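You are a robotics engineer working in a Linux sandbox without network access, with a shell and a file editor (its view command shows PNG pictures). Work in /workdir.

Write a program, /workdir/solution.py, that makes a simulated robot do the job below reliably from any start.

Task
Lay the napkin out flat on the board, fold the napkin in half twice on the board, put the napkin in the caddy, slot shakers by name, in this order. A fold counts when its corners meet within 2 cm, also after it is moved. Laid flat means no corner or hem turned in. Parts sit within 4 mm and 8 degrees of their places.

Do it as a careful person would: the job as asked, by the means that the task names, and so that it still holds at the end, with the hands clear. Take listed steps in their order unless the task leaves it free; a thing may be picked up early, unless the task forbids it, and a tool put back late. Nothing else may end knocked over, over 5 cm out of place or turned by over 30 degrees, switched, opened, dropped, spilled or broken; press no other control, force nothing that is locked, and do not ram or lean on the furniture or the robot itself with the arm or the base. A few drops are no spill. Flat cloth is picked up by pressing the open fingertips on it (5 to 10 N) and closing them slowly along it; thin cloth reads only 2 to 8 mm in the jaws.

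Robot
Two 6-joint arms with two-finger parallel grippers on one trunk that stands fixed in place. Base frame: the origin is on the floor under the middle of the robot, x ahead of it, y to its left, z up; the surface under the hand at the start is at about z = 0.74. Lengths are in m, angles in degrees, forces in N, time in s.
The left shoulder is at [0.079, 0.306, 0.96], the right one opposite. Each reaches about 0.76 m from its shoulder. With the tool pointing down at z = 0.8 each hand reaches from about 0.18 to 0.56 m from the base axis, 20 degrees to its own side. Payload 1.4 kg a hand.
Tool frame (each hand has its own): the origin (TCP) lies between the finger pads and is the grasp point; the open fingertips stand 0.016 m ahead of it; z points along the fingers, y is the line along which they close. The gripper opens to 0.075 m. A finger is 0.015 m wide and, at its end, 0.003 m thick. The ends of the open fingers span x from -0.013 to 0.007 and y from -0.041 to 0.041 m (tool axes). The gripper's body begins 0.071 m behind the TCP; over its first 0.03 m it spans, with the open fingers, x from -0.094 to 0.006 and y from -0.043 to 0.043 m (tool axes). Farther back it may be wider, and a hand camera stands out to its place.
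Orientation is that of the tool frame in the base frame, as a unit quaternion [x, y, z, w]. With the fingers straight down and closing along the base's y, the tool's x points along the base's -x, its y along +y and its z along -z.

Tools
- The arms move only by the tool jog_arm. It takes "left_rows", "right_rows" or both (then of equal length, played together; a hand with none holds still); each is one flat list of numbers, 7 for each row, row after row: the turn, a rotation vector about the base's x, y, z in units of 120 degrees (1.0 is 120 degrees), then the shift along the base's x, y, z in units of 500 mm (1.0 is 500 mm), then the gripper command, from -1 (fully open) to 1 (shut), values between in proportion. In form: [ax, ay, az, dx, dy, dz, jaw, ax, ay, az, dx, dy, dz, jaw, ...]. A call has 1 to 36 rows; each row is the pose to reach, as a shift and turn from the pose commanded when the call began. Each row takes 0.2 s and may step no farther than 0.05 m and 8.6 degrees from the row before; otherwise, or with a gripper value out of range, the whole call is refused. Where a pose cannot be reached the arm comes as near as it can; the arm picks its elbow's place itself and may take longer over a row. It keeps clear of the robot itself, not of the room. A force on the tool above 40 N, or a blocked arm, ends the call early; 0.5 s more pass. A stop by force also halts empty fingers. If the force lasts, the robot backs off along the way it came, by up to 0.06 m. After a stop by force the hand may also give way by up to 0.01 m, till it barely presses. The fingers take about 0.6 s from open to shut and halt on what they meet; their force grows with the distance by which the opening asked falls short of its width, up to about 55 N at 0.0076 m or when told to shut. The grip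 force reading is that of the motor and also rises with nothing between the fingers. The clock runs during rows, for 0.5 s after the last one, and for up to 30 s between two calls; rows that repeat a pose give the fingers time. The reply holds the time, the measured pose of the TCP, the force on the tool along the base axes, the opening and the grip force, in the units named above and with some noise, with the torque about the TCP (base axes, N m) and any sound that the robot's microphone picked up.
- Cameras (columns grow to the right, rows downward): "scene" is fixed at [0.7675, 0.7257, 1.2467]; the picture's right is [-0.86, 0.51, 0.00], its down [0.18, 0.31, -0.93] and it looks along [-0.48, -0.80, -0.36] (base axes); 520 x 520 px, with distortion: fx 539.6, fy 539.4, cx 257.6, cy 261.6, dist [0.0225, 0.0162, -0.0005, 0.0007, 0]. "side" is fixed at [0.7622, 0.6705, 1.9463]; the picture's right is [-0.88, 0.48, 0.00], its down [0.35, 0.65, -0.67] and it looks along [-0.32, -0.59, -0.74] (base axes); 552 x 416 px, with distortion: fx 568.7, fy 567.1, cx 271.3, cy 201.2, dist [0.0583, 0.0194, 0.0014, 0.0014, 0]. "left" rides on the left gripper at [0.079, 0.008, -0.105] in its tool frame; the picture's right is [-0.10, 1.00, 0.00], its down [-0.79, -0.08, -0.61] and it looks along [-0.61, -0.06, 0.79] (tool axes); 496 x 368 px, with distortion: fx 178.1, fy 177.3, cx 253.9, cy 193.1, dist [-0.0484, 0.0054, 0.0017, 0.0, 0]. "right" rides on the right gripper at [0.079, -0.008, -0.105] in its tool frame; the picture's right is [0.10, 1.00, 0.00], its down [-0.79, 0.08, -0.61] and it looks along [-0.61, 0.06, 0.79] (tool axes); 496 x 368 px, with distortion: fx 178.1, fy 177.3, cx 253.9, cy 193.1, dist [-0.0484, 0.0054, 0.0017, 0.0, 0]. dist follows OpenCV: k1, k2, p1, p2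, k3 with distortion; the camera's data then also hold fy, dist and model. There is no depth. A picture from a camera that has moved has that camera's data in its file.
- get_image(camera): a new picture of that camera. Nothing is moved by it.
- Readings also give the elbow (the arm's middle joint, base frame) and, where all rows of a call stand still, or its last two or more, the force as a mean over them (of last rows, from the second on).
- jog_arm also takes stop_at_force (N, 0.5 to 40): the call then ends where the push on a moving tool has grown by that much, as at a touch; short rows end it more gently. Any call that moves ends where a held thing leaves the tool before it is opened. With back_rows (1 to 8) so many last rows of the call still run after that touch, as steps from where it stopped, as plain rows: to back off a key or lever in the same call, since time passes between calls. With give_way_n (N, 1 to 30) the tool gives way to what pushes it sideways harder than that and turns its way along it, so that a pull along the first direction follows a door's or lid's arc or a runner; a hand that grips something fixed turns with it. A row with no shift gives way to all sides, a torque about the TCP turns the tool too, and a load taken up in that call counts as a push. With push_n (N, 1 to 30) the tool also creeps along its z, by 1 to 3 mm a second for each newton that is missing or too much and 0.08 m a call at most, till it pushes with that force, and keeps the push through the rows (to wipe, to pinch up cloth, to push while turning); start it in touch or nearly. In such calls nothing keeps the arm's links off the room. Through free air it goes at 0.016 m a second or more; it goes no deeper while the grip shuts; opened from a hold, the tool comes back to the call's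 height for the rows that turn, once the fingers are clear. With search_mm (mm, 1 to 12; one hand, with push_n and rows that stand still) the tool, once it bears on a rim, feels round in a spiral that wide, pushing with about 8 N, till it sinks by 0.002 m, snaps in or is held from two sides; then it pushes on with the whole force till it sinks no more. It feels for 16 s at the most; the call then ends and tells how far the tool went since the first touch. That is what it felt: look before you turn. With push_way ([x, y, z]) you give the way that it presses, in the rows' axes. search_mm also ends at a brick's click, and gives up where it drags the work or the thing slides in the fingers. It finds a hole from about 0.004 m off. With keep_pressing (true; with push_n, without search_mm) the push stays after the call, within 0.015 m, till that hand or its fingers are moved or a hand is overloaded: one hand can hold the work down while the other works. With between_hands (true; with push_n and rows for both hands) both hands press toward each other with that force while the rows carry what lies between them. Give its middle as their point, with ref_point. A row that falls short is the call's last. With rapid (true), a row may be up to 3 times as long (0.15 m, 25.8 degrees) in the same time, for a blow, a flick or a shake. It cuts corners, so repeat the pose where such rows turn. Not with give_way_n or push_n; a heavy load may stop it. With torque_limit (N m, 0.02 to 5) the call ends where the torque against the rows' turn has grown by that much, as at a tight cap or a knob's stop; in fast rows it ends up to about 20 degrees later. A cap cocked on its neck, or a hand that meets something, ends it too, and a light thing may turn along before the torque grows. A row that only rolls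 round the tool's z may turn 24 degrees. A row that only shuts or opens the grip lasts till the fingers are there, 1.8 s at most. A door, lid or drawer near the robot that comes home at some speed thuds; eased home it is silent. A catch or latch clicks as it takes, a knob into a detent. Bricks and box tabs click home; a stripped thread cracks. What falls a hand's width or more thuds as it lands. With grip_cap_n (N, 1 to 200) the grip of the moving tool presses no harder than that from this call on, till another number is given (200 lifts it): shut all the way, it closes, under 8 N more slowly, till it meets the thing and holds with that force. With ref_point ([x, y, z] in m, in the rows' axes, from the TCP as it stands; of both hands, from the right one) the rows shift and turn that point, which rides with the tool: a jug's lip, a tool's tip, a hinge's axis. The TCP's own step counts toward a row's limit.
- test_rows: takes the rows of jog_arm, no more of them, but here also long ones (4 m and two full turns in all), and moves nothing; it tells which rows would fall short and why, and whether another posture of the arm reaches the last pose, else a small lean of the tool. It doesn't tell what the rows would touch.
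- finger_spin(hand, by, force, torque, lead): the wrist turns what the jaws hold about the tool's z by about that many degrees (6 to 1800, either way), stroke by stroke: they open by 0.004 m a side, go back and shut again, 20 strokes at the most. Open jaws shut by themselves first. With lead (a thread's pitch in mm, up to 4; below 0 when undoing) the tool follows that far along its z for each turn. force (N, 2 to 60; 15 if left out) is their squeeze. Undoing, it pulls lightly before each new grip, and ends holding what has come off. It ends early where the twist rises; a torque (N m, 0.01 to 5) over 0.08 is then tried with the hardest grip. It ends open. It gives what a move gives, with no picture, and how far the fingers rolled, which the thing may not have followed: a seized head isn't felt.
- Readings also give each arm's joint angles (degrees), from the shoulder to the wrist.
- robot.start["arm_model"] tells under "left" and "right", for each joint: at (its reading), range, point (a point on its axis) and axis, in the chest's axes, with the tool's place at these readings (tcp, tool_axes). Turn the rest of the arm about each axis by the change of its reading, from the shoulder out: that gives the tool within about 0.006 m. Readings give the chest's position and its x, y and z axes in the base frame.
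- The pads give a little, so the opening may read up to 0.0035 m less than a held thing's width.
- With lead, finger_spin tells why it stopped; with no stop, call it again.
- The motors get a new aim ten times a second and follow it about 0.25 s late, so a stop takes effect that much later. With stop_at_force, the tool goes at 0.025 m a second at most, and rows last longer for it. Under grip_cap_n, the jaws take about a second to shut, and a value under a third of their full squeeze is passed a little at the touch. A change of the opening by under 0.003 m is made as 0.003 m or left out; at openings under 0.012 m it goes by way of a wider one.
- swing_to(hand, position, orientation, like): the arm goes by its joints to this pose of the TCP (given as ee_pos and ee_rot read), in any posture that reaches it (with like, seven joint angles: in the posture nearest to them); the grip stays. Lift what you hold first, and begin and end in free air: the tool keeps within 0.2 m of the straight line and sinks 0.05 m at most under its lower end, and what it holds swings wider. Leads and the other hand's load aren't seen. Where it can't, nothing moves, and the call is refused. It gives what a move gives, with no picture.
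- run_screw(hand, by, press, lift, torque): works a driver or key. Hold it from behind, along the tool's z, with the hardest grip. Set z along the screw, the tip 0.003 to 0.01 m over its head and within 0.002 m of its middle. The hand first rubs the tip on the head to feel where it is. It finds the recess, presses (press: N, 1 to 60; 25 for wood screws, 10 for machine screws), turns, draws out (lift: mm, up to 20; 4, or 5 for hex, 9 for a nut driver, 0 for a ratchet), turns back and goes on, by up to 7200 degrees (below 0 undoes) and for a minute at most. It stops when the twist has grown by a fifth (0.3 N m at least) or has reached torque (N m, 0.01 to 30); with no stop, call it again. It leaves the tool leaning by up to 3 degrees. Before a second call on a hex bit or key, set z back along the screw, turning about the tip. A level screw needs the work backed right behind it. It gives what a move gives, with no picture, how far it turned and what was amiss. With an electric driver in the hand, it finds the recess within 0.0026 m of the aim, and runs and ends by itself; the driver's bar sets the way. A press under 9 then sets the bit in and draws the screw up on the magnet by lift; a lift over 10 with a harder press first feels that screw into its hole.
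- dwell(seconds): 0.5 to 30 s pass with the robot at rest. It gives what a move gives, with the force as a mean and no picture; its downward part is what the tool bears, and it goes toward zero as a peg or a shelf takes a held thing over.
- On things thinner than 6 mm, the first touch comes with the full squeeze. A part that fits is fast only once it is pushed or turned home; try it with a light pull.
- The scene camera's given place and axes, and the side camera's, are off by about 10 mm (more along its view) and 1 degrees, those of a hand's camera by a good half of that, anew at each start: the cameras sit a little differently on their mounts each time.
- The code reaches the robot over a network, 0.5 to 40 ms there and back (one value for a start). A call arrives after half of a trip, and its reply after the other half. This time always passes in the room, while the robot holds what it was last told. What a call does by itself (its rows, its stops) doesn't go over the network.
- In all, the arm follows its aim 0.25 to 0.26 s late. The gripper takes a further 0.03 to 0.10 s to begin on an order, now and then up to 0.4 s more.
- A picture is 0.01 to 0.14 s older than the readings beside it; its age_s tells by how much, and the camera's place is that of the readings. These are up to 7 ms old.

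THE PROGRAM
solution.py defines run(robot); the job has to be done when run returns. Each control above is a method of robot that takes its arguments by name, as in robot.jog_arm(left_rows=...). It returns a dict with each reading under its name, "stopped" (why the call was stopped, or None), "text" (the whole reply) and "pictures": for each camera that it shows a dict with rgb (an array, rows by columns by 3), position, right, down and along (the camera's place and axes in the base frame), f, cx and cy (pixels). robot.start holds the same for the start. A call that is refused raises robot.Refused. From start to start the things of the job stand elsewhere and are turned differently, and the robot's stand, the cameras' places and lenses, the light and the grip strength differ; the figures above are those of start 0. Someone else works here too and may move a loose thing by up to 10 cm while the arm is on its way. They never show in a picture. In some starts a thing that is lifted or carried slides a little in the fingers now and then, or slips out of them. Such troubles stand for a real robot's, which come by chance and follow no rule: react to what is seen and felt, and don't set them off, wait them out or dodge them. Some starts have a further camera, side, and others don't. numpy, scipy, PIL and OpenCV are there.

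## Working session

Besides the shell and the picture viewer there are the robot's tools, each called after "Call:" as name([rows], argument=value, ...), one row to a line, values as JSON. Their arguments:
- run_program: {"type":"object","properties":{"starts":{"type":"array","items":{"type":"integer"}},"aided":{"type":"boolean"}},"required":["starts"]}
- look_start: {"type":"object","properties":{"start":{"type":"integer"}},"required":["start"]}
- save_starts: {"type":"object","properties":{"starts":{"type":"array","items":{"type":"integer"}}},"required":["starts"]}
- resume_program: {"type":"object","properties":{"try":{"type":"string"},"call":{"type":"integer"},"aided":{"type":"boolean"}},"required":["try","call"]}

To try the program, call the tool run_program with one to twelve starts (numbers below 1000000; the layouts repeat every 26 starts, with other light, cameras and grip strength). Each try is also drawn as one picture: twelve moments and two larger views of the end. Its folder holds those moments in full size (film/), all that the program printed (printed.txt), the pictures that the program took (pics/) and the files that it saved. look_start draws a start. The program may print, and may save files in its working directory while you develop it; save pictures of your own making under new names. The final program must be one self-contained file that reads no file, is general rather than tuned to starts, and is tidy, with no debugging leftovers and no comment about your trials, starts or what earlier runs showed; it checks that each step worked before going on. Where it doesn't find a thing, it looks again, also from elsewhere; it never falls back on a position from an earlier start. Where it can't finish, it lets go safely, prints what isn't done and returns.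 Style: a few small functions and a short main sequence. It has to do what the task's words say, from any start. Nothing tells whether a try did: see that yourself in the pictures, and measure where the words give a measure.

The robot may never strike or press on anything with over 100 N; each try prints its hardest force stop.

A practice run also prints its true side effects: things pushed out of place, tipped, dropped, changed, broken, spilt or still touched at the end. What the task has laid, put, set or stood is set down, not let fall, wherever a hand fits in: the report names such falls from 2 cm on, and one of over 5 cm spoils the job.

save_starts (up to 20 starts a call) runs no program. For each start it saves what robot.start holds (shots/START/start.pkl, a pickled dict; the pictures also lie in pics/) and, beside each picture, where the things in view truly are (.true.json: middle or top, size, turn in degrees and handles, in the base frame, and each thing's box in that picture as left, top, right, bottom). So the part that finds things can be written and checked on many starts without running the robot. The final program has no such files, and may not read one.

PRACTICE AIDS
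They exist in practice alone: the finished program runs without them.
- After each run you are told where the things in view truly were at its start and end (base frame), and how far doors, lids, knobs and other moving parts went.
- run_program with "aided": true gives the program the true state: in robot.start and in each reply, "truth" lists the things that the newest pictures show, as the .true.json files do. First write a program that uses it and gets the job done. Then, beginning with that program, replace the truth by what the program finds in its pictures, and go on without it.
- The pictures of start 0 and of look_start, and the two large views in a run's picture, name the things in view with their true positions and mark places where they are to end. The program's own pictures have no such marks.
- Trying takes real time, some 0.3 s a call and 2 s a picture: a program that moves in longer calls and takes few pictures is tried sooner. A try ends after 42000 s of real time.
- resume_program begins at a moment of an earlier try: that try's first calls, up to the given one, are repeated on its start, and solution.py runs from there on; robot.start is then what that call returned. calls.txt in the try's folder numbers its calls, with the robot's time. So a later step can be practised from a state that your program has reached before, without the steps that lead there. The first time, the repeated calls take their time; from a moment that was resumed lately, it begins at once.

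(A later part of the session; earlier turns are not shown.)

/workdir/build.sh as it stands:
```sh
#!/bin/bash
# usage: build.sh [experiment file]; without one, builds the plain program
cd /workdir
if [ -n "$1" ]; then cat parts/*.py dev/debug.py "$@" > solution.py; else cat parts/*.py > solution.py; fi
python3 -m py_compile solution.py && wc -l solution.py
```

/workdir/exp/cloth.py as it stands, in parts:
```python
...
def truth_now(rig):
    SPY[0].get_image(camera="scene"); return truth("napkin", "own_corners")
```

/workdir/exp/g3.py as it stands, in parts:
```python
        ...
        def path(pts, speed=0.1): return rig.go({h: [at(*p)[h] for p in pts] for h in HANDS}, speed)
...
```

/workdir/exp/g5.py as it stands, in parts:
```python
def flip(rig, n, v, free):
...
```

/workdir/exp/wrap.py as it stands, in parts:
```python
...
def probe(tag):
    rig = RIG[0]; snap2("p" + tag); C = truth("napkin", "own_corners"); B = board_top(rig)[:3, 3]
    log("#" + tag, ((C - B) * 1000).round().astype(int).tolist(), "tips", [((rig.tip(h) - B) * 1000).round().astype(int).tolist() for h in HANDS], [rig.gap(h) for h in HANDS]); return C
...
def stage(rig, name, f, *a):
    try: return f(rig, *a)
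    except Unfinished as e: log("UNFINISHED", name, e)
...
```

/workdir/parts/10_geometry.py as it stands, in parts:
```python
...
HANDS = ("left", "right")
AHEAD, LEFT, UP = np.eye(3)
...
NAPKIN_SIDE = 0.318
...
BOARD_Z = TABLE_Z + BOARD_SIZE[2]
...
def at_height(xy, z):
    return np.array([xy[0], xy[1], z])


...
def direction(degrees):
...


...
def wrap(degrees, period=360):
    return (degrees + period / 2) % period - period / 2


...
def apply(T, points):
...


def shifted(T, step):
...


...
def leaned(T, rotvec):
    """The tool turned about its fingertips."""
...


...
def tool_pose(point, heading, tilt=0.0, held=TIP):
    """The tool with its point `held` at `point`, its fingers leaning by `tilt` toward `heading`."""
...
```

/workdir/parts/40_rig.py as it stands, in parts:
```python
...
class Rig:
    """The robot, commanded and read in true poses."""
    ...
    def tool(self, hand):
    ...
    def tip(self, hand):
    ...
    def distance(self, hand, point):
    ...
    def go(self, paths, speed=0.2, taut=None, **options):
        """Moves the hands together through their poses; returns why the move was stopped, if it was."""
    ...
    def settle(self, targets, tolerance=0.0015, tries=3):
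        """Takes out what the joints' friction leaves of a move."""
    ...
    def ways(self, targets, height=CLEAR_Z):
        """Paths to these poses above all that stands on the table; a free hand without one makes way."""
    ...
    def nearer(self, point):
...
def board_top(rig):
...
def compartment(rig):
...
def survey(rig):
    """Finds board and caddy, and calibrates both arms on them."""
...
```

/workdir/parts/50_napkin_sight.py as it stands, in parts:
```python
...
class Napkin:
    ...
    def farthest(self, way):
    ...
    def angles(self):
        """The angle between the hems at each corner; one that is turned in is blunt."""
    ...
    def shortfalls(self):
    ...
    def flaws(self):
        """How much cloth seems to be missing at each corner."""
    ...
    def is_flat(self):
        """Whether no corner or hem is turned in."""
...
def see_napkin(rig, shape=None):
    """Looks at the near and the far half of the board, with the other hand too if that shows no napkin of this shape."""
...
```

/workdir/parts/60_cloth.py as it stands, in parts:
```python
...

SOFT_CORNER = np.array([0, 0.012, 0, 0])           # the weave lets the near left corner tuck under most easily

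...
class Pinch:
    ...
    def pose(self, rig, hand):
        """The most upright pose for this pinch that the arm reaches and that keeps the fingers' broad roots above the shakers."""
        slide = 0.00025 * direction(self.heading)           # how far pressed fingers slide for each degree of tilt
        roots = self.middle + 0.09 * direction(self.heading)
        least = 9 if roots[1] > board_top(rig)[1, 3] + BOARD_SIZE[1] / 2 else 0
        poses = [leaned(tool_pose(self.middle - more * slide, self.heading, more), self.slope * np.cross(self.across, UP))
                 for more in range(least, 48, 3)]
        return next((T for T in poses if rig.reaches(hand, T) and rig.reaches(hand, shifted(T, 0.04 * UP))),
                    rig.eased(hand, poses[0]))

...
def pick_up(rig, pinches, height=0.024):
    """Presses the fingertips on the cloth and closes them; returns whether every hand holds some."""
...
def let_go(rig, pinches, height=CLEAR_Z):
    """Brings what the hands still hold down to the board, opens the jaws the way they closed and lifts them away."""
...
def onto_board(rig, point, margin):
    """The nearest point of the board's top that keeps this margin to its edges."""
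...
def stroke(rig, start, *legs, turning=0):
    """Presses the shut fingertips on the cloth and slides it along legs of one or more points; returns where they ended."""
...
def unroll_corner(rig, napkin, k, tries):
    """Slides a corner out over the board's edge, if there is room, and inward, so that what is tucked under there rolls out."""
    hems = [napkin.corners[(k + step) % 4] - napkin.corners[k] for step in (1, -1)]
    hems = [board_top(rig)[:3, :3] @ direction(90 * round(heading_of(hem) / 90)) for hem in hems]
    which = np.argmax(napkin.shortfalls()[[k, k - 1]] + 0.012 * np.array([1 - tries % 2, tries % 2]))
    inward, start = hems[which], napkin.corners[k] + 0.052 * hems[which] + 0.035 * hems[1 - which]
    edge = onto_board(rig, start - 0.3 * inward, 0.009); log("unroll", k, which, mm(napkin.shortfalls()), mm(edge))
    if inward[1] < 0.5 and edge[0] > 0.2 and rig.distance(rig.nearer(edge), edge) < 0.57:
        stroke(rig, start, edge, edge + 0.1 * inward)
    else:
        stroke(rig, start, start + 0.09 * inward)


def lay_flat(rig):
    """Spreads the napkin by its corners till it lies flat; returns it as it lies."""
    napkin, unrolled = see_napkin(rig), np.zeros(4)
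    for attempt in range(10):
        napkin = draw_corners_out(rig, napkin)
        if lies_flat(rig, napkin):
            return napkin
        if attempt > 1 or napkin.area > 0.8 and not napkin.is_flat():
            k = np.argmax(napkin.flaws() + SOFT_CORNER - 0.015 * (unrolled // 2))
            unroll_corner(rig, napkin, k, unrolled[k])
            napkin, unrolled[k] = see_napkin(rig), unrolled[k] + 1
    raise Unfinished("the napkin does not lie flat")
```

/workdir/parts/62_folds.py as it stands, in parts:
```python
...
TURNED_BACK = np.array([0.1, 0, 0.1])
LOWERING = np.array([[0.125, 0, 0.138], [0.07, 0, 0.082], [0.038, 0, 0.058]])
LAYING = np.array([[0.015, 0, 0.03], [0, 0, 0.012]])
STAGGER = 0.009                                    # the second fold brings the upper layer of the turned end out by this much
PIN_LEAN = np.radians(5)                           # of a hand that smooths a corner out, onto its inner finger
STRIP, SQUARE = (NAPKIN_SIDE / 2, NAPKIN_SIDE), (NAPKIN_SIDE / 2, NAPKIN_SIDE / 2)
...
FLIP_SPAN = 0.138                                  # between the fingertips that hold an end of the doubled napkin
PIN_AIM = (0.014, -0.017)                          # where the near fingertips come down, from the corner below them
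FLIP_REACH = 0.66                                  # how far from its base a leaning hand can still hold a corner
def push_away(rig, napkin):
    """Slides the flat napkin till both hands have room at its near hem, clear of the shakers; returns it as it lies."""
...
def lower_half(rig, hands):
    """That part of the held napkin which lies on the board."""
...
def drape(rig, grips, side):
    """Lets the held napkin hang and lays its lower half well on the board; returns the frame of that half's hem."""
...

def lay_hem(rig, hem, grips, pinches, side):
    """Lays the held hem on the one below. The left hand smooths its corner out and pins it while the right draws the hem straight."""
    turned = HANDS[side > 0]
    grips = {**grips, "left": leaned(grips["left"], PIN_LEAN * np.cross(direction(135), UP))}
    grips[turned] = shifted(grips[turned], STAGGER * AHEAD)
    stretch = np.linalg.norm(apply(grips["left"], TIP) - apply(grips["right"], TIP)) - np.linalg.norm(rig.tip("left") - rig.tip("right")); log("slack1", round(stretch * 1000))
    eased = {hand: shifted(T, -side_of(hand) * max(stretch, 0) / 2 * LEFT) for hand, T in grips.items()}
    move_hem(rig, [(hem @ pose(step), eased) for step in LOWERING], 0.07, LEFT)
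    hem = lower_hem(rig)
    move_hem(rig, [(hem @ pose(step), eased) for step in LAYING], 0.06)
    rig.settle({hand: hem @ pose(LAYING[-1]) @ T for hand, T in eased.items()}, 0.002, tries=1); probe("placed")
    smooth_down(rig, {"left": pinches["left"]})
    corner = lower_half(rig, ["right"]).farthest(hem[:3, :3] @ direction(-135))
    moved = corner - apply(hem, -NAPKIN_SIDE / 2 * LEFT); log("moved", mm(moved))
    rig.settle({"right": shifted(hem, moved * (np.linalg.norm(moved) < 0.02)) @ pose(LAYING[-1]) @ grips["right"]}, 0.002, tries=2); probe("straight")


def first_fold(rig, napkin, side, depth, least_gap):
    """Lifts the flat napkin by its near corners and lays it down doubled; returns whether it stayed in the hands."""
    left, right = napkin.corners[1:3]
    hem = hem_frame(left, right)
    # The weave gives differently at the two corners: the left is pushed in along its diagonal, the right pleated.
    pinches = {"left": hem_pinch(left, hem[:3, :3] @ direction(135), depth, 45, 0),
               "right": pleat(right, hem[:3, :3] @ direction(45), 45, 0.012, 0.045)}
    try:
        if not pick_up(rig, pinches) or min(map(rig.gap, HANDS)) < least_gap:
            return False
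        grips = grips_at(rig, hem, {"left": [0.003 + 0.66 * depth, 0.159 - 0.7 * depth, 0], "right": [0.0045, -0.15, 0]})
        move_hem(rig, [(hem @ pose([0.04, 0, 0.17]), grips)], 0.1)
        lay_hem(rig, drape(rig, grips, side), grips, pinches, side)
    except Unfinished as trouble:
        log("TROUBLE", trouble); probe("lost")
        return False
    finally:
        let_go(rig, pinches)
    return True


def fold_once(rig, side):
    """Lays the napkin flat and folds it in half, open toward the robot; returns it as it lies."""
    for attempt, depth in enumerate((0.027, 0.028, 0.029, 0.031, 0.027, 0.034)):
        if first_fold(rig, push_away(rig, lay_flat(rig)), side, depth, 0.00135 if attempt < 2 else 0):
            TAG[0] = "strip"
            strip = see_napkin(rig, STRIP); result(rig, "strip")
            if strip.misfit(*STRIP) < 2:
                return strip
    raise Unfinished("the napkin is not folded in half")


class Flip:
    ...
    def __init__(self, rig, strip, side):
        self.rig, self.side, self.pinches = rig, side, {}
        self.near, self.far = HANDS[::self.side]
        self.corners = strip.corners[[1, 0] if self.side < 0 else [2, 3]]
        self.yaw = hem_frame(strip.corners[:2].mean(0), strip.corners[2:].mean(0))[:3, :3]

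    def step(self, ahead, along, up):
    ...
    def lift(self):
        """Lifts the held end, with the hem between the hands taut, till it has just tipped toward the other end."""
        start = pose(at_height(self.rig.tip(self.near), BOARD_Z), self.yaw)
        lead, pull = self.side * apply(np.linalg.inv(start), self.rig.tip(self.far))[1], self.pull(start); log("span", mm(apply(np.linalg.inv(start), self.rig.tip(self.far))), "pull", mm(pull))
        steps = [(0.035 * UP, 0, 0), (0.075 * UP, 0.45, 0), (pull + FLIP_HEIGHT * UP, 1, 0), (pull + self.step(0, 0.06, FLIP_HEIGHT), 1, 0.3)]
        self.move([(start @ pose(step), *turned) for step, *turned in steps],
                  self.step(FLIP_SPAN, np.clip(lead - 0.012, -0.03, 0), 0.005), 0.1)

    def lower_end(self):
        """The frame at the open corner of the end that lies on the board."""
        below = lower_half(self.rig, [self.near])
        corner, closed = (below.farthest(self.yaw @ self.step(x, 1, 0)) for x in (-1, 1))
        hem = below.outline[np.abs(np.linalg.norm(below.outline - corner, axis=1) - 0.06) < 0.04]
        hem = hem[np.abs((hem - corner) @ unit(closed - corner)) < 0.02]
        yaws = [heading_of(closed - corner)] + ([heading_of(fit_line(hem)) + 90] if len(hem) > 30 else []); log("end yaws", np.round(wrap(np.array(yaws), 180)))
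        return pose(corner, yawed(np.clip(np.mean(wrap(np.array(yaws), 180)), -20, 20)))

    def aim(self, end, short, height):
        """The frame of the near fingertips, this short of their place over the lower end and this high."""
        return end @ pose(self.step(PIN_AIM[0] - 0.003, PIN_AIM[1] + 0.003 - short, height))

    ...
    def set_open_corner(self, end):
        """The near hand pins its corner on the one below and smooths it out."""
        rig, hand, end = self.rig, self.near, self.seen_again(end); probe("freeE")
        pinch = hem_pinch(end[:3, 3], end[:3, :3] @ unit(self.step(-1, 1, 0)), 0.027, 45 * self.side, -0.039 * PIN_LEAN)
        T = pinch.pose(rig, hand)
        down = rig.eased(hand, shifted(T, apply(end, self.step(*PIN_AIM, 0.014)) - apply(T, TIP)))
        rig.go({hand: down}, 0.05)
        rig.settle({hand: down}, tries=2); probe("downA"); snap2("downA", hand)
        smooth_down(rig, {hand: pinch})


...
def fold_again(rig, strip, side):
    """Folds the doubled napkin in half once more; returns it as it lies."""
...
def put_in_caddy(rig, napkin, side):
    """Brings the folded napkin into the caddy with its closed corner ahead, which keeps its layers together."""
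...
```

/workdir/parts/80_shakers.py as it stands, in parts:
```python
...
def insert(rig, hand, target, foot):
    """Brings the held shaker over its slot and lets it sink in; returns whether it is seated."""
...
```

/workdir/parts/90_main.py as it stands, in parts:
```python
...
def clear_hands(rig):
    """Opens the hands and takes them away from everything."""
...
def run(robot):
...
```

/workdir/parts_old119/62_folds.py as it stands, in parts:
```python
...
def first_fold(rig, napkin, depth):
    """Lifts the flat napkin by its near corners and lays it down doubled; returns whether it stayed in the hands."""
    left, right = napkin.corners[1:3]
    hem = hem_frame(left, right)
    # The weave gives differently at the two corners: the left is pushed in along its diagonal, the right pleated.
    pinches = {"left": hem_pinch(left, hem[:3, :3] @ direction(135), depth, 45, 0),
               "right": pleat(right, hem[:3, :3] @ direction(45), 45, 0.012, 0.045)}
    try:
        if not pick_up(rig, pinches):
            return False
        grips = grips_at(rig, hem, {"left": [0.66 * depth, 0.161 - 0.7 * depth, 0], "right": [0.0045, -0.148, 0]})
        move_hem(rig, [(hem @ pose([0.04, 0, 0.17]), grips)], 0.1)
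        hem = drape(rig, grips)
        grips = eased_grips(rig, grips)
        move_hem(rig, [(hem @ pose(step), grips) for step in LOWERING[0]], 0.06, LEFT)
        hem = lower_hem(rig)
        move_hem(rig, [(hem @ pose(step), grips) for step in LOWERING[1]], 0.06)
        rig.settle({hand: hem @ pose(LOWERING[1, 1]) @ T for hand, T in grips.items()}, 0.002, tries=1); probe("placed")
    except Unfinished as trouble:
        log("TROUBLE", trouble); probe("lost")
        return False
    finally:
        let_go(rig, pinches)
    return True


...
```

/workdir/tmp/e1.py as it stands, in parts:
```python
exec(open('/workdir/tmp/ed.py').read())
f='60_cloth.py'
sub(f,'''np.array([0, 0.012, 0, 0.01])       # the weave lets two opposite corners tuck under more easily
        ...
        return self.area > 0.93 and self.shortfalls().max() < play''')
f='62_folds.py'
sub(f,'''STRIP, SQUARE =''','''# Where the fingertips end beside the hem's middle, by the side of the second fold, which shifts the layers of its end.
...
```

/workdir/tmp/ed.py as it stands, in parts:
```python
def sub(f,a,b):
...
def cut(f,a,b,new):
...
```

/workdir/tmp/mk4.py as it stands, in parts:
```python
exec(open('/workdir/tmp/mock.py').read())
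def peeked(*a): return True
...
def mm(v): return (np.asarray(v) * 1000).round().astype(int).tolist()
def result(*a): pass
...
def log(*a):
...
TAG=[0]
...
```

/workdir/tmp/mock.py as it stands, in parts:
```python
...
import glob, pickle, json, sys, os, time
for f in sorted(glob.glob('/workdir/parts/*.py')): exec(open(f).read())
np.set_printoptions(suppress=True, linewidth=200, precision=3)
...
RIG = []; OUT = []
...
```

```bash
cd /workdir; cp -r parts parts_old123; cat tmp/ed.py; cat > tmp/e124.py <<'E'
import sys; sys.path.insert(0,'/workdir/tmp')
from ed import *
F='62_folds.py'; C='60_cloth.py'
sub(F,"LOWERING = np.array([[0.125, 0, 0.138], [0.07, 0, 0.082], [0.038, 0, 0.058]])","LOWERING = np.array([[0.07, 0, 0.082], [0.038, 0, 0.058]])")
sub(F,"STAGGER = 0.009                                    # the second fold brings the upper layer of the turned end out by this much\n","")
sub(F,"PIN_AIM = (0.014, -0.017) ","PIN_AIM = (0.017, -0.016) ")
sub(F,"def lay_hem(rig, hem, grips, pinches, side):","def lay_hem(rig, hem, grips, pinches):")
sub(F,"    turned = HANDS[side > 0]\n","")
sub(F,"    grips[turned] = shifted(grips[turned], STAGGER * AHEAD)\n","")
sub(F,"for step in LOWERING], 0.07, LEFT)","for step in LOWERING], 0.06, LEFT)")
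cut(F,"    corner = lower_half(rig, [\"right\"])","def first_fold",'''    corner = lower_half(rig, ["right"]).farthest(hem[:3, :3] @ direction(-135))
    moved = np.clip(apply(np.linalg.inv(hem), corner)[1] + NAPKIN_SIDE / 2, -0.008, 0.004); log("moved", mm(apply(np.linalg.inv(hem), corner)))
    rig.settle({"right": hem @ pose(LAYING[-1] + moved * LEFT) @ grips["right"]}, 0.003, tries=1); probe("straight")


''')
sub(F,"def first_fold(rig, napkin, side, depth, least_gap):","def first_fold(rig, napkin, side, depth):")
sub(F,"        if not pick_up(rig, pinches) or min(map(rig.gap, HANDS)) < least_gap:","        if not pick_up(rig, pinches):")
sub(F,'{"left": [0.003 + 0.66 * depth, 0.159 - 0.7 * depth, 0], "right": [0.0045, -0.15, 0]}','{"left": [0.004 + 0.66 * depth, 0.162 - 0.7 * depth, 0], "right": [0.006, -0.148, 0]}')
sub(F,"lay_hem(rig, drape(rig, grips, side), grips, pinches, side)","lay_hem(rig, drape(rig, grips, side), grips, pinches)")
sub(F,"    for attempt, depth in enumerate((0.027, 0.028, 0.029, 0.031, 0.027, 0.034)):\n        if first_fold(rig, push_away(rig, lay_flat(rig)), side, depth, 0.00135 if attempt < 2 else 0):",
 "    for depth in (0.027, 0.027, 0.029, 0.031, 0.027, 0.034):\n        if first_fold(rig, push_away(rig, lay_flat(rig)), side, depth):")
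sub(F,"self.step(PIN_AIM[0] - 0.003, PIN_AIM[1] + 0.003 - short, height)","self.step(PIN_AIM[0] - 0.005, PIN_AIM[1] + 0.003 - short, height)")
sub(F,"self.step(*PIN_AIM, 0.014)","self.step(*PIN_AIM, 0.016)")
sub(F,"        self.rig, self.side, self.pinches = rig, side, {}","        self.rig, self.side, self.pinches, self.lifted_from = rig, side, {}, {}")
sub(F,"        start = pose(at_height(self.rig.tip(self.near), BOARD_Z), self.yaw)\n","        self.lifted_from = {hand: self.rig.tool(hand) for hand in HANDS}\n        start = pose(at_height(self.rig.tip(self.near), BOARD_Z), self.yaw)\n")
sub(F,"    def lower_end(self):",'''    def lay_back(self):
        """Takes the end back to where it was lifted from, which straightens the doubled napkin again."""
        steps = (self.step(0, 0.03, 0.08), self.step(0, -0.015, 0.005))
        if self.lifted_from:
            self.rig.go({hand: [shifted(T, step) for step in steps] for hand, T in self.lifted_from.items()}, 0.1)

    def lower_end(self):''')
sub(F,'''        log("TROUBLE", trouble); probe("lost")
        return False
    finally:
        let_go(rig, flip.pinches)''','''        log("TROUBLE", trouble); probe("lost")
        flip.lay_back()
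        return False
    finally:
        let_go(rig, flip.pinches)''')
# pinch slide
sub(C,"        slide = 0.00025 * direction(self.heading)           # how far pressed fingers slide for each degree of tilt\n","")
sub(C,"""        poses = [leaned(tool_pose(self.middle - more * slide, self.heading, more), self.slope * np.cross(self.across, UP))
                 for more in range(least, 48, 3)]""","""        poses = [leaned(tool_pose(self.middle - np.interp(tilt, *SLIDE) * direction(self.heading), self.heading, tilt),
                        self.slope * np.cross(self.across, UP)) for tilt in range(least, 48, 3)]""")
sub(C,"SOFT_CORNER =","SLIDE = ([0, 13, 27, 45], [0, 0.003, 0.015, 0.02])  # tilts, and how far fingers that are pressed down at them slide ahead\nSOFT_CORNER =")
cut(C,"    which = np.argmax(napkin.shortfalls()","def lay_flat",'''    ways = []
    for inward, along, shortfall in zip(hems, hems[::-1], napkin.shortfalls()[[k, k - 1]]):
        start = napkin.corners[k] + 0.052 * inward + 0.035 * along
        edge = onto_board(rig, start - 0.3 * inward, 0.009)
        room = inward[1] < 0.5 and edge[0] > 0.2 and rig.distance(rig.nearer(edge), edge) < 0.57
        ways.append((room + shortfall, (start, edge, edge + 0.1 * inward) if room else (start, start + 0.09 * inward)))
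    ways.sort(key=lambda way: -way[0]); log("unroll", k, tries, mm(napkin.shortfalls()), mm(ways[tries % 3 == 2][1]))
    stroke(rig, *ways[tries % 3 == 2][1])


''')
sub(C,"""    napkin, unrolled = see_napkin(rig), np.zeros(4)""","""    napkin, unrolled = see_napkin(rig), [0] * 4""")
sub(C,"""        if attempt > 1 or napkin.area > 0.8 and not napkin.is_flat():
            k = np.argmax(napkin.flaws() + SOFT_CORNER - 0.015 * (unrolled // 2))
""","""        k = np.argmax(napkin.flaws() + SOFT_CORNER - 0.005 * np.array(unrolled))
        if attempt > 2 or napkin.area > 0.8 and not napkin.is_flat() and napkin.angles()[k] > 96:
""")
E
python3 tmp/e124.py; sed -n '/^def unroll_corner/,$p' parts/60_cloth.py; sed -n '/^def lay_hem/,/^def fold_once/p' parts/62_folds.py; cat tmp/mk4.py | head -60; cat exp/s1.py
```

```text
def sub(f,a,b):
    f='/workdir/'+(f if '/' in f else 'parts/'+f); s=open(f).read(); assert s.count(a)==1,(f,a,s.count(a)); open(f,'w').write(s.replace(a,b))
def cut(f,a,b,new):
    f='/workdir/'+(f if '/' in f else 'parts/'+f); s=open(f).read(); i=s.index(a); j=s.index(b,i) if b else len(s); open(f,'w').write(s[:i]+new+s[j:])
def unroll_corner(rig, napkin, k, tries):
    """Slides a corner out over the board's edge, if there is room, and inward, so that what is tucked under there rolls out."""
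    hems = [napkin.corners[(k + step) % 4] - napkin.corners[k] for step in (1, -1)]
    hems = [board_top(rig)[:3, :3] @ direction(90 * round(heading_of(hem) / 90)) for hem in hems]
    ways = []
    for inward, along, shortfall in zip(hems, hems[::-1], napkin.shortfalls()[[k, k - 1]]):
        start = napkin.corners[k] + 0.052 * inward + 0.035 * along
        edge = onto_board(rig, start - 0.3 * inward, 0.009)
        room = inward[1] < 0.5 and edge[0] > 0.2 and rig.distance(rig.nearer(edge), edge) < 0.57
        ways.append((room + shortfall, (start, edge, edge + 0.1 * inward) if room else (start, start + 0.09 * inward)))
    ways.sort(key=lambda way: -way[0]); log("unroll", k, tries, mm(napkin.shortfalls()), mm(ways[tries % 3 == 2][1]))
    stroke(rig, *ways[tries % 3 == 2][1])


def lay_flat(rig):
    """Spreads the napkin by its corners till it lies flat; returns it as it lies."""
    napkin, unrolled = see_napkin(rig), [0] * 4
    for attempt in range(10):
        napkin = draw_corners_out(rig, napkin)
        if lies_flat(rig, napkin):
            return napkin
        k = np.argmax(napkin.flaws() + SOFT_CORNER - 0.005 * np.array(unrolled))
        if attempt > 2 or napkin.area > 0.8 and not napkin.is_flat() and napkin.angles()[k] > 96:
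            unroll_corner(rig, napkin, k, unrolled[k])
            napkin, unrolled[k] = see_napkin(rig), unrolled[k] + 1
    raise Unfinished("the napkin does not lie flat")
def lay_hem(rig, hem, grips, pinches):
    """Lays the held hem on the one below. The left hand smooths its corner out and pins it while the right draws the hem straight."""
    grips = {**grips, "left": leaned(grips["left"], PIN_LEAN * np.cross(direction(135), UP))}
    stretch = np.linalg.norm(apply(grips["left"], TIP) - apply(grips["right"], TIP)) - np.linalg.norm(rig.tip("left") - rig.tip("right")); log("slack1", round(stretch * 1000))
    eased = {hand: shifted(T, -side_of(hand) * max(stretch, 0) / 2 * LEFT) for hand, T in grips.items()}
    move_hem(rig, [(hem @ pose(step), eased) for step in LOWERING], 0.06, LEFT)
    hem = lower_hem(rig)
    move_hem(rig, [(hem @ pose(step), eased) for step in LAYING], 0.06)
    rig.settle({hand: hem @ pose(LAYING[-1]) @ T for hand, T in eased.items()}, 0.002, tries=1); probe("placed")
    smooth_down(rig, {"left": pinches["left"]})
    corner = lower_half(rig, ["right"]).farthest(hem[:3, :3] @ direction(-135))
    moved = np.clip(apply(np.linalg.inv(hem), corner)[1] + NAPKIN_SIDE / 2, -0.008, 0.004); log("moved", mm(apply(np.linalg.inv(hem), corner)))
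    rig.settle({"right": hem @ pose(LAYING[-1] + moved * LEFT) @ grips["right"]}, 0.003, tries=1); probe("straight")


def first_fold(rig, napkin, side, depth):
    """Lifts the flat napkin by its near corners and lays it down doubled; returns whether it stayed in the hands."""
    left, right = napkin.corners[1:3]
    hem = hem_frame(left, right)
    # The weave gives differently at the two corners: the left is pushed in along its diagonal, the right pleated.
    pinches = {"left": hem_pinch(left, hem[:3, :3] @ direction(135), depth, 45, 0),
               "right": pleat(right, hem[:3, :3] @ direction(45), 45, 0.012, 0.045)}
    try:
        if not pick_up(rig, pinches):
            return False
        grips = grips_at(rig, hem, {"left": [0.004 + 0.66 * depth, 0.162 - 0.7 * depth, 0], "right": [0.006, -0.148, 0]})
        move_hem(rig, [(hem @ pose([0.04, 0, 0.17]), grips)], 0.1)
        lay_hem(rig, drape(rig, grips, side), grips, pinches)
    except Unfinished as trouble:
        log("TROUBLE", trouble); probe("lost")
        return False
    finally:
        let_go(rig, pinches)
    return True


def fold_once(rig, side):
exec(open('/workdir/tmp/mock.py').read())
def peeked(*a): return True
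def closed_truly(r): return 0
def mm(v): return (np.asarray(v) * 1000).round().astype(int).tolist()
def result(*a): pass
PIN_X=0
def slipping(rig,hand,path): rig.go({hand:path},0.04); probe("slip")
_l=level
def level(rig,hands,rows=10):
    for h in hands: rig.robot.r[h+"_torque"]=np.zeros(3)
    _l(rig,hands,rows)
def log(*a):
    if a[0] in ("unroll","TROUBLE"): OUT.append(str(a[-1]).replace(' ',''))
TAG=[0]
def relook(*a): pass
for k in map(int,sys.argv[1].split(',')):
    rig = make(k); B = board_top(rig)[:3, 3]
    p = [max(B[0]-0.129,0.345),B[1]-0.005]; strip = rect(p[0], p[0] + 0.15, p[1] - 0.16, p[1] + 0.16)
    full=rect(max(B[0]-0.16,0.255),max(B[0]+0.16,0.573),B[1]-0.16,B[1]+0.16)
    for c,t in ((1,0),(1,1),(3,0),(3,1)): unroll_corner(rig,full,c,t); probe("un")
    napkin_on_board=lambda rig,views: strip
    assert first_fold(rig,full,1 if B[1]>0.055 else -1,0.027,0); probe("f1")
    def napkin_on_board(rig, views):
        if len(rig.busy)<2: return strip
        if not hasattr(rig,"yy"):
            rig.s=-1 if rig.tip("right")[0]<rig.tip("left")[0] else 1; t=rig.tip(HANDS[::rig.s][0]); rig.yy=t[1]+rig.s*0.175; rig.xx=t[0]-0.03
        return rect(rig.xx,rig.xx+0.15,min(rig.yy,rig.yy-rig.s*0.15),max(rig.yy,rig.yy-rig.s*0.15))
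    try:
        side=1 if B[1]>0.055 else -1; assert second_fold(rig,strip,side,0.03); closed=-45*side; probe("end"); t=rig.robot.t
        sq=rect(rig.xx,rig.xx+0.155,min(rig.yy,rig.yy-rig.s*0.16),max(rig.yy,rig.yy-rig.s*0.16))
        g=onto_board(rig, compartment(rig)[:3, 3] + 0.04 * AHEAD, 0.125); c=compartment(rig)[:3,3]
        see_napkin=lambda rig: rect(g[0]-0.078,g[0]+0.078,g[1]-0.078,g[1]+0.078)
        see_napkin_at_caddy=lambda rig: rect(c[0]-0.078,c[0]+0.078,c[1]-0.078,c[1]+0.078)
        put_in_caddy(rig,sq,side); probe("end")
    except Unfinished as e: OUT.append(str(e))
    print(k, B[:2], "%.0fs %.0fs" % (t,rig.robot.t-t), *OUT)
fold_experiment = experiment
LYING = [False]
def probe_shaker(rig, hand, tag):
    if HELD[0] and SPY[0].truth and LYING[0]:
        snap2("q" + tag, hand); t = [t for t in SPY[0].truth if t["name"].startswith(HELD[0])]
        if t: log("  " + tag, HELD[0], mm(apply(np.linalg.inv(rig.tool(hand)), truth(t[0]["name"]))), "z", t[0]["centre"][2], "tilt", t[0].get("tilt"), "tip", mm(rig.tip(hand)), "gap", rig.gap(hand), rig.reading[hand + "_contact_force"])
_best_lying = best_lying
def best_lying(views, middle, reach, name, step, avoided=()):
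    found = _best_lying(views, middle, reach, name, step, avoided)
    t = [t for t in SPY[0].truth if t["name"].startswith(name)]
    if t and t[0].get("tilt", 0) > 60:
        c = truth(t[0]["name"]); log("  truly", mm(c), t[0]["yaw"] + 90, t[0]["tilt"])
        if (found is None or np.linalg.norm((middle_of(found) - c)[:2]) > 0.03) and np.linalg.norm((c - middle)[:2]) < reach and all(np.linalg.norm((c - p)[:2]) > 0.08 for p in avoided):
            log("  LYING MISSED"); axis = direction(t[0]["yaw"] + 90); found = Shaker(c + 0.038 * axis, axis, [name])
    return found
_move_lying, _move_standing = move_lying, move_standing
def move_lying(rig, shaker):
    HELD[0] = shaker.names[0]; LYING[0] = True; return _move_lying(rig, shaker)
def move_standing(*a):
    LYING[0] = False; return _move_standing(*a)
DROPS = {}
_carry = carry
def carry(rig, hand, target, height):
    drop = DROPS.get(HELD[0])
    if drop and not LYING[0] and holds_shaker(rig, hand) and (drop[0] != "board" or all_on_board(rig, [at_height(rig.tip(hand), BOARD_Z)], 0)):
        del DROPS[HELD[0]]; T = rig.tool(hand); step = np.zeros(3)
        if drop[0] == "table":
            rig.rise([hand], 0.92); step = board_top(rig)[:3, 3] + drop[1] - T[:3, 3]; step[2] = -0.01; rig.go({hand: shifted(T, step + 0.09 * UP)})
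        rig.go({hand: shifted(T, step + 0.025 * UP)}, 0.08)
        rig.go({hand: pose(T[:3, 3] + step + 0.012 * UP, turn(np.radians(32) * unit(np.cross(direction(drop[2]), UP))) @ T[:3, :3])})
        rig.grip({hand: 0.07}, rows=1); rig.grip({hand: 0.07}, rows=4); rig.rise([hand], CLEAR_Z); log("DROPPED", HELD[0], drop); return False
    return _carry(rig, hand, target, height)
def dump(rig):
    n = see_napkin(rig); goal = apply(compartment(rig), [-0.02, 0, 0])
    hand = min(HANDS, key=lambda hand: max(rig.distance(hand, n.middle), rig.distance(hand, goal)))
    for k in range(3):
        p = at_height(n.middle + [0.02 * k, 0, 0], BOARD_Z + 0.01); pinches = {hand: Pinch(p - 0.034 * LEFT, p + 0.034 * LEFT, 0)}
        pick_up(rig, pinches, 0.05)
        if rig.gap(hand) > 0.0006: break
        let_go(rig, pinches)
    rig.go({hand: [tool_pose(at_height(p, z), 0) for p, z in ((p, 0.99), (goal - [0.03, 0.03, 0], 0.99), (goal - [0.03, 0.03, 0], 0.9), (goal, 0.79))]}, 0.15)
    rig.grip({hand: 0.05}, rows=4); rig.rise([hand], CLEAR_Z + 0.03); rig.busy.clear(); snap2("dumped")
SHAKES = {1: {}, 21: {}, 12: {}, 5: {}, 15: {}, 14: {},
          13: dict(garlic=("table", [-0.02, 0.5, 0], 30)), 7: dict(garlic=("stand", 0, 0), chili=("board", 0, 40)), 2: dict(cheese=("stand", 0, -60), garlic=("board", 0, -30)),
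          10: dict(garlic=("table", [0.14, 0.28, 0], 20), fennel=("board", 0, 0)), 9: dict(basil=("stand", 0, 60), fennel=("stand", 0, -20)), 23: dict(garlic=("table", [0.05, 0.5, 0], -50), basil=("stand", 0, 0))}
def experiment(robot):
    if not 3172 <= START < 3198: return fold_experiment(robot)
    DROPS.update(SHAKES[START % 26]); globals()["SHAKER_GRIP"] = 45 if START % 2 else 30; CAP[0] = 800; WALL[0] = time.time() + 80 * 60; log("V", DROPS, SHAKER_GRIP, time.strftime("%H:%M:%S"))
    rig = Rig(robot); survey(rig); RIG[:] = [rig]
    dump(rig); TAG[0] = "shakers"; log("clock", time.strftime("%H:%M:%S"))
    stage(rig, "shakers", slot_shakers); log("clock", time.strftime("%H:%M:%S"))
```

```bash
cd /workdir; python3 - <<'E'
import sys; sys.path.insert(0,'/workdir/tmp')
from ed import *
sub('62_folds.py',"[1] + NAPKIN_SIDE / 2, -0.008, 0.004)","[1] + 0.157, -0.01, 0.002)")
E
cat > tmp/strip.py <<'E'
import re,glob,sys,ast,builtins
H=r'(?:log|probe|snap2|result|relook|rocked|aligned|pressed|taken|probe_shaker)\('
src=''.join(open(f).read() for f in sorted(glob.glob('/workdir/parts/*.py')))
out=[]
for l in src.split('\n'):
    if re.match(r'\s*(?:%s|TAG\[0\] =|if .*: log\()'%H,l): continue
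    out.append(re.sub(r'; (?:%s|TAG\[0\] =|both = peeked\().*$'%H,'',l))
s='\n'.join(out).replace('except Unfinished as trouble:','except Unfinished:')
tree=ast.parse(s)
defined=set(dir(builtins))
for n in ast.walk(tree):
    if isinstance(n,(ast.FunctionDef,ast.ClassDef)): defined.add(n.name)
    elif isinstance(n,ast.Name) and isinstance(n.ctx,ast.Store): defined.add(n.id)
    elif isinstance(n,ast.arg): defined.add(n.arg)
    elif isinstance(n,ast.alias): defined.add(n.asname or n.name)
    elif isinstance(n,ast.ExceptHandler) and n.name: defined.add(n.name)
used={n.id for n in ast.walk(tree) if isinstance(n,ast.Name) and isinstance(n.ctx,ast.Load)}|{n.attr for n in ast.walk(tree) if isinstance(n,ast.Attribute)}
print('undefined',{n.id for n in ast.walk(tree) if isinstance(n,ast.Name) and isinstance(n.ctx,ast.Load)}-defined, file=sys.stderr)
print('unused',[n.name for n in ast.walk(tree) if isinstance(n,(ast.FunctionDef,ast.ClassDef)) and n.name not in used and n.name[0]!='_']+[t.id for n in tree.body if isinstance(n,ast.Assign) for x in n.targets for t in ast.walk(x) if isinstance(t,ast.Name) and t.id not in used], file=sys.stderr)
open(sys.argv[1],'w').write(s)
E
python3 tmp/strip.py tmp/plain.py; wc -l tmp/plain.py; grep -n "; " tmp/plain.py | grep -v '"""' | grep -v '#' | head
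cat > exp/r9.py <<'E'
def clock(): log("clock", time.strftime("%H:%M:%S"), round(time.process_time()))
MINUTES = 98
def experiment(robot):
    log("V"); WALL[0] = time.time() + MINUTES * 60; CAP[0] = 520; clock()
    rig = Rig(robot); survey(rig); RIG[:] = [rig]
    side = 1 if board_top(rig)[1, 3] > 0.02 else -1; log("side", side)
    n = fold_once(rig, side); clock(); CAP[0] = 640
    n = fold_again(rig, n, side); clock(); CAP[0] = 1200
    TAG[0] = "carry"; put_in_caddy(rig, n, side)
    log("in caddy", mm(apply(np.linalg.inv(compartment(rig)), truth_now(rig)))); clock()
    TAG[0] = "shakers"; stage(rig, "shakers", slot_shakers); clear_hands(rig); clock(); result(rig, "end")
def probe_shaker(*a): pass
E
cat > tmp/mk5.py <<'E'
s=open('/workdir/tmp/mk4.py').read().replace("0.055 else -1,0.027,0)","0.02 else -1,0.027)").replace("0.055","0.02")
exec(s)
E
head -30 tmp/mock.py; time python3 tmp/mk5.py 13,14,5 2>&1 | cut -c1-600
```

```text
1890 tmp/plain.py
1889:        print(f"Stopped because {trouble}. Not done: {'; '.join(steps)}.")
"""Ideal kinematic stand-in for the robot: catches errors and tells leans and misses."""
import glob, pickle, json, sys, os, time
for f in sorted(glob.glob('/workdir/parts/*.py')): exec(open(f).read())
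np.set_printoptions(suppress=True, linewidth=200, precision=3)
def log(*a): VERB and print("   ", *a)
VERB = 0
def probe(tag):
    r = RIG[0]; OUT.append("%s[%s]" % (tag, " ".join("%s%d" % (h[0], round(np.degrees(np.arccos(min(1, -r.tool(h)[2, 2]))))) + ("!%d" % (1000 * r.robot.miss[h]) if r.robot.miss[h] > 0.002 else "") for h in HANDS)))
    r.robot.miss = dict.fromkeys(HANDS, 0)
def snap2(*a): pass
def rocked(*a): pass
class Fake:
    def __init__(s, k):
        s.start = pickle.load(open(f'/workdir/shots/{k}/start.pkl', 'rb')); s.r = dict(s.start); s.miss = dict.fromkeys(HANDS, 0); s.t = 0
        s.arms = {h: Arm(s.start["arm_model"][h], s.start["chest position"]) for h in HANDS}
    def jog_arm(s, **kw):
        s.r = dict(s.r, stopped=None, text="")
        for h in HANDS:
            if h + "_rows" in kw:
                rows = np.reshape(kw[h + "_rows"], (-1, 7)); assert len(rows) <= 36; A = pose(s.r[h + "_ee_pos"], Rotation.from_quat(s.r[h + "_ee_rot"]).as_matrix()); n = len(rows)
                for row in rows[::-3][::-1]:
                    T = nudged(A, np.r_[row[3:6] * 0.5, np.radians(row[:3] * 120)]); q, m = s.arms[h].solve(T); s.miss[h] = max(s.miss[h], m)
                if "push_n" in kw: T[2, 3] -= apply(T, TIP)[2] - BOARD_Z
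                s.r[h + "_ee_pos"], s.r[h + "_ee_rot"] = T[:3, 3], Rotation.from_matrix(T[:3, :3]).as_quat()
                s.r[h + "_joint angles"] = np.insert(np.degrees(q), 2, 0); s.r[h + "_finger_gap"] = max((1 - row[6]) / 2 * 0.075, 0.003)
        s.t += 0.2 * n + 0.5
        return s.r
    def test_rows(s, **kw): return dict(text="every row is in reach")
RIG = []; OUT = []
def make(k):
13 [ 0.44 -0.26] 126s 58s [[334,-137,762],[259,-137,762],[359,-137,762]] un[l0 r0] [[334,-137,762],[259,-137,762],[359,-137,762]] un[l0 r0] [[546,-383,762],[621,-383,762],[521,-383,762]] un[l0 r21] [[546,-383,762],[621,-383,762],[521,-383,762]] un[l0 r21] placed[l8 r0] pinned[l8 r0] smoothed[l8 r0] straight[l8 r0] f1[l9 r0] heldA[l0 r9] heldE[l27 r32] top2[l18 r32] mid[l27 r32] low[l33 r32] freeE[l39 r32] downA[l39 r5] pinned[l39 r5] smoothed[l39 r5] end[l39 r5] heldC[l0 r2] carried[l0 r8] end[l0 r14]
14 [0.402 0.197] 130s 21s [[309,320,762],[221,320,762],[321,320,762]] un[l23 r0] [[309,320,762],[221,320,762],[321,320,762]] un[l23 r0] [[519,74,762],[583,74,762],[483,74,762]] un[l21 r0] [[519,74,762],[583,74,762],[483,74,762]] un[l21 r0] placed[l10 r0] pinned[l10 r0] smoothed[l10 r0] straight[l10 r0] f1[l10 r3] heldA[l3 r0] heldE[l32 r18] top2[l32 r21] mid[l32 r27] low[l32 r33] freeE[l32 r39] downA[l5 r39] pinned[l5 r39] smoothed[l5 r39] end[l5 r39] heldC[l0 r18] carried[l0 r18] end[l0 r18]
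5 [0.359 0.344] 129s 30s [[292,450,762],[292,535,762],[292,435,762]] un[l0 r0] [[292,450,762],[292,535,762],[292,435,762]] un[l0 r0] [[519,221,762],[540,221,762],[440,221,762]] un[l3 r0] [[519,221,762],[540,221,762],[440,221,762]] un[l3 r0] placed[l10 r24] pinned[l10 r24] smoothed[l10 r24] straight[l10 r24] f1[l10 r27] heldA[l3 r0] heldE[l32 r36] top2[l32 r27] mid[l32 r39] low[l32 r48] freeE[l32 r57] downA[l5 r57] pinned[l5 r57] smoothed[l5 r57] end[l5 r57] heldC[l2 r0] carried[l2 r0] end[l2 r0]undefined set()
unused ['on_plane']

real	0m23.981s
user	0m22.233s
sys	0m0.303s
```

```bash
cd /workdir; cat > devbuild.sh <<'E'
#!/bin/bash
cd /workdir; python3 tmp/strip.py tmp/plain.py
python3 - <<'P'
s=open('/workdir/tmp/plain.py').read()
open('/workdir/tmp/fallback.py','w').write('\nPLAIN = %r\n_aided = run\ndef run(robot):\n    if robot.start.get("truth"): return _aided(robot)\n    space = {"__name__": "plain"}; exec(PLAIN, space); space["run"](robot)\n'%s)
P
./build.sh exp/base.py exp/wrap.py "$@" tmp/fallback.py
E
chmod +x devbuild.sh; ./devbuild.sh exp/r9.py; python3 -c "import solution"
```

```text
2102 solution.py
undefined set()
unused ['on_plane']
```

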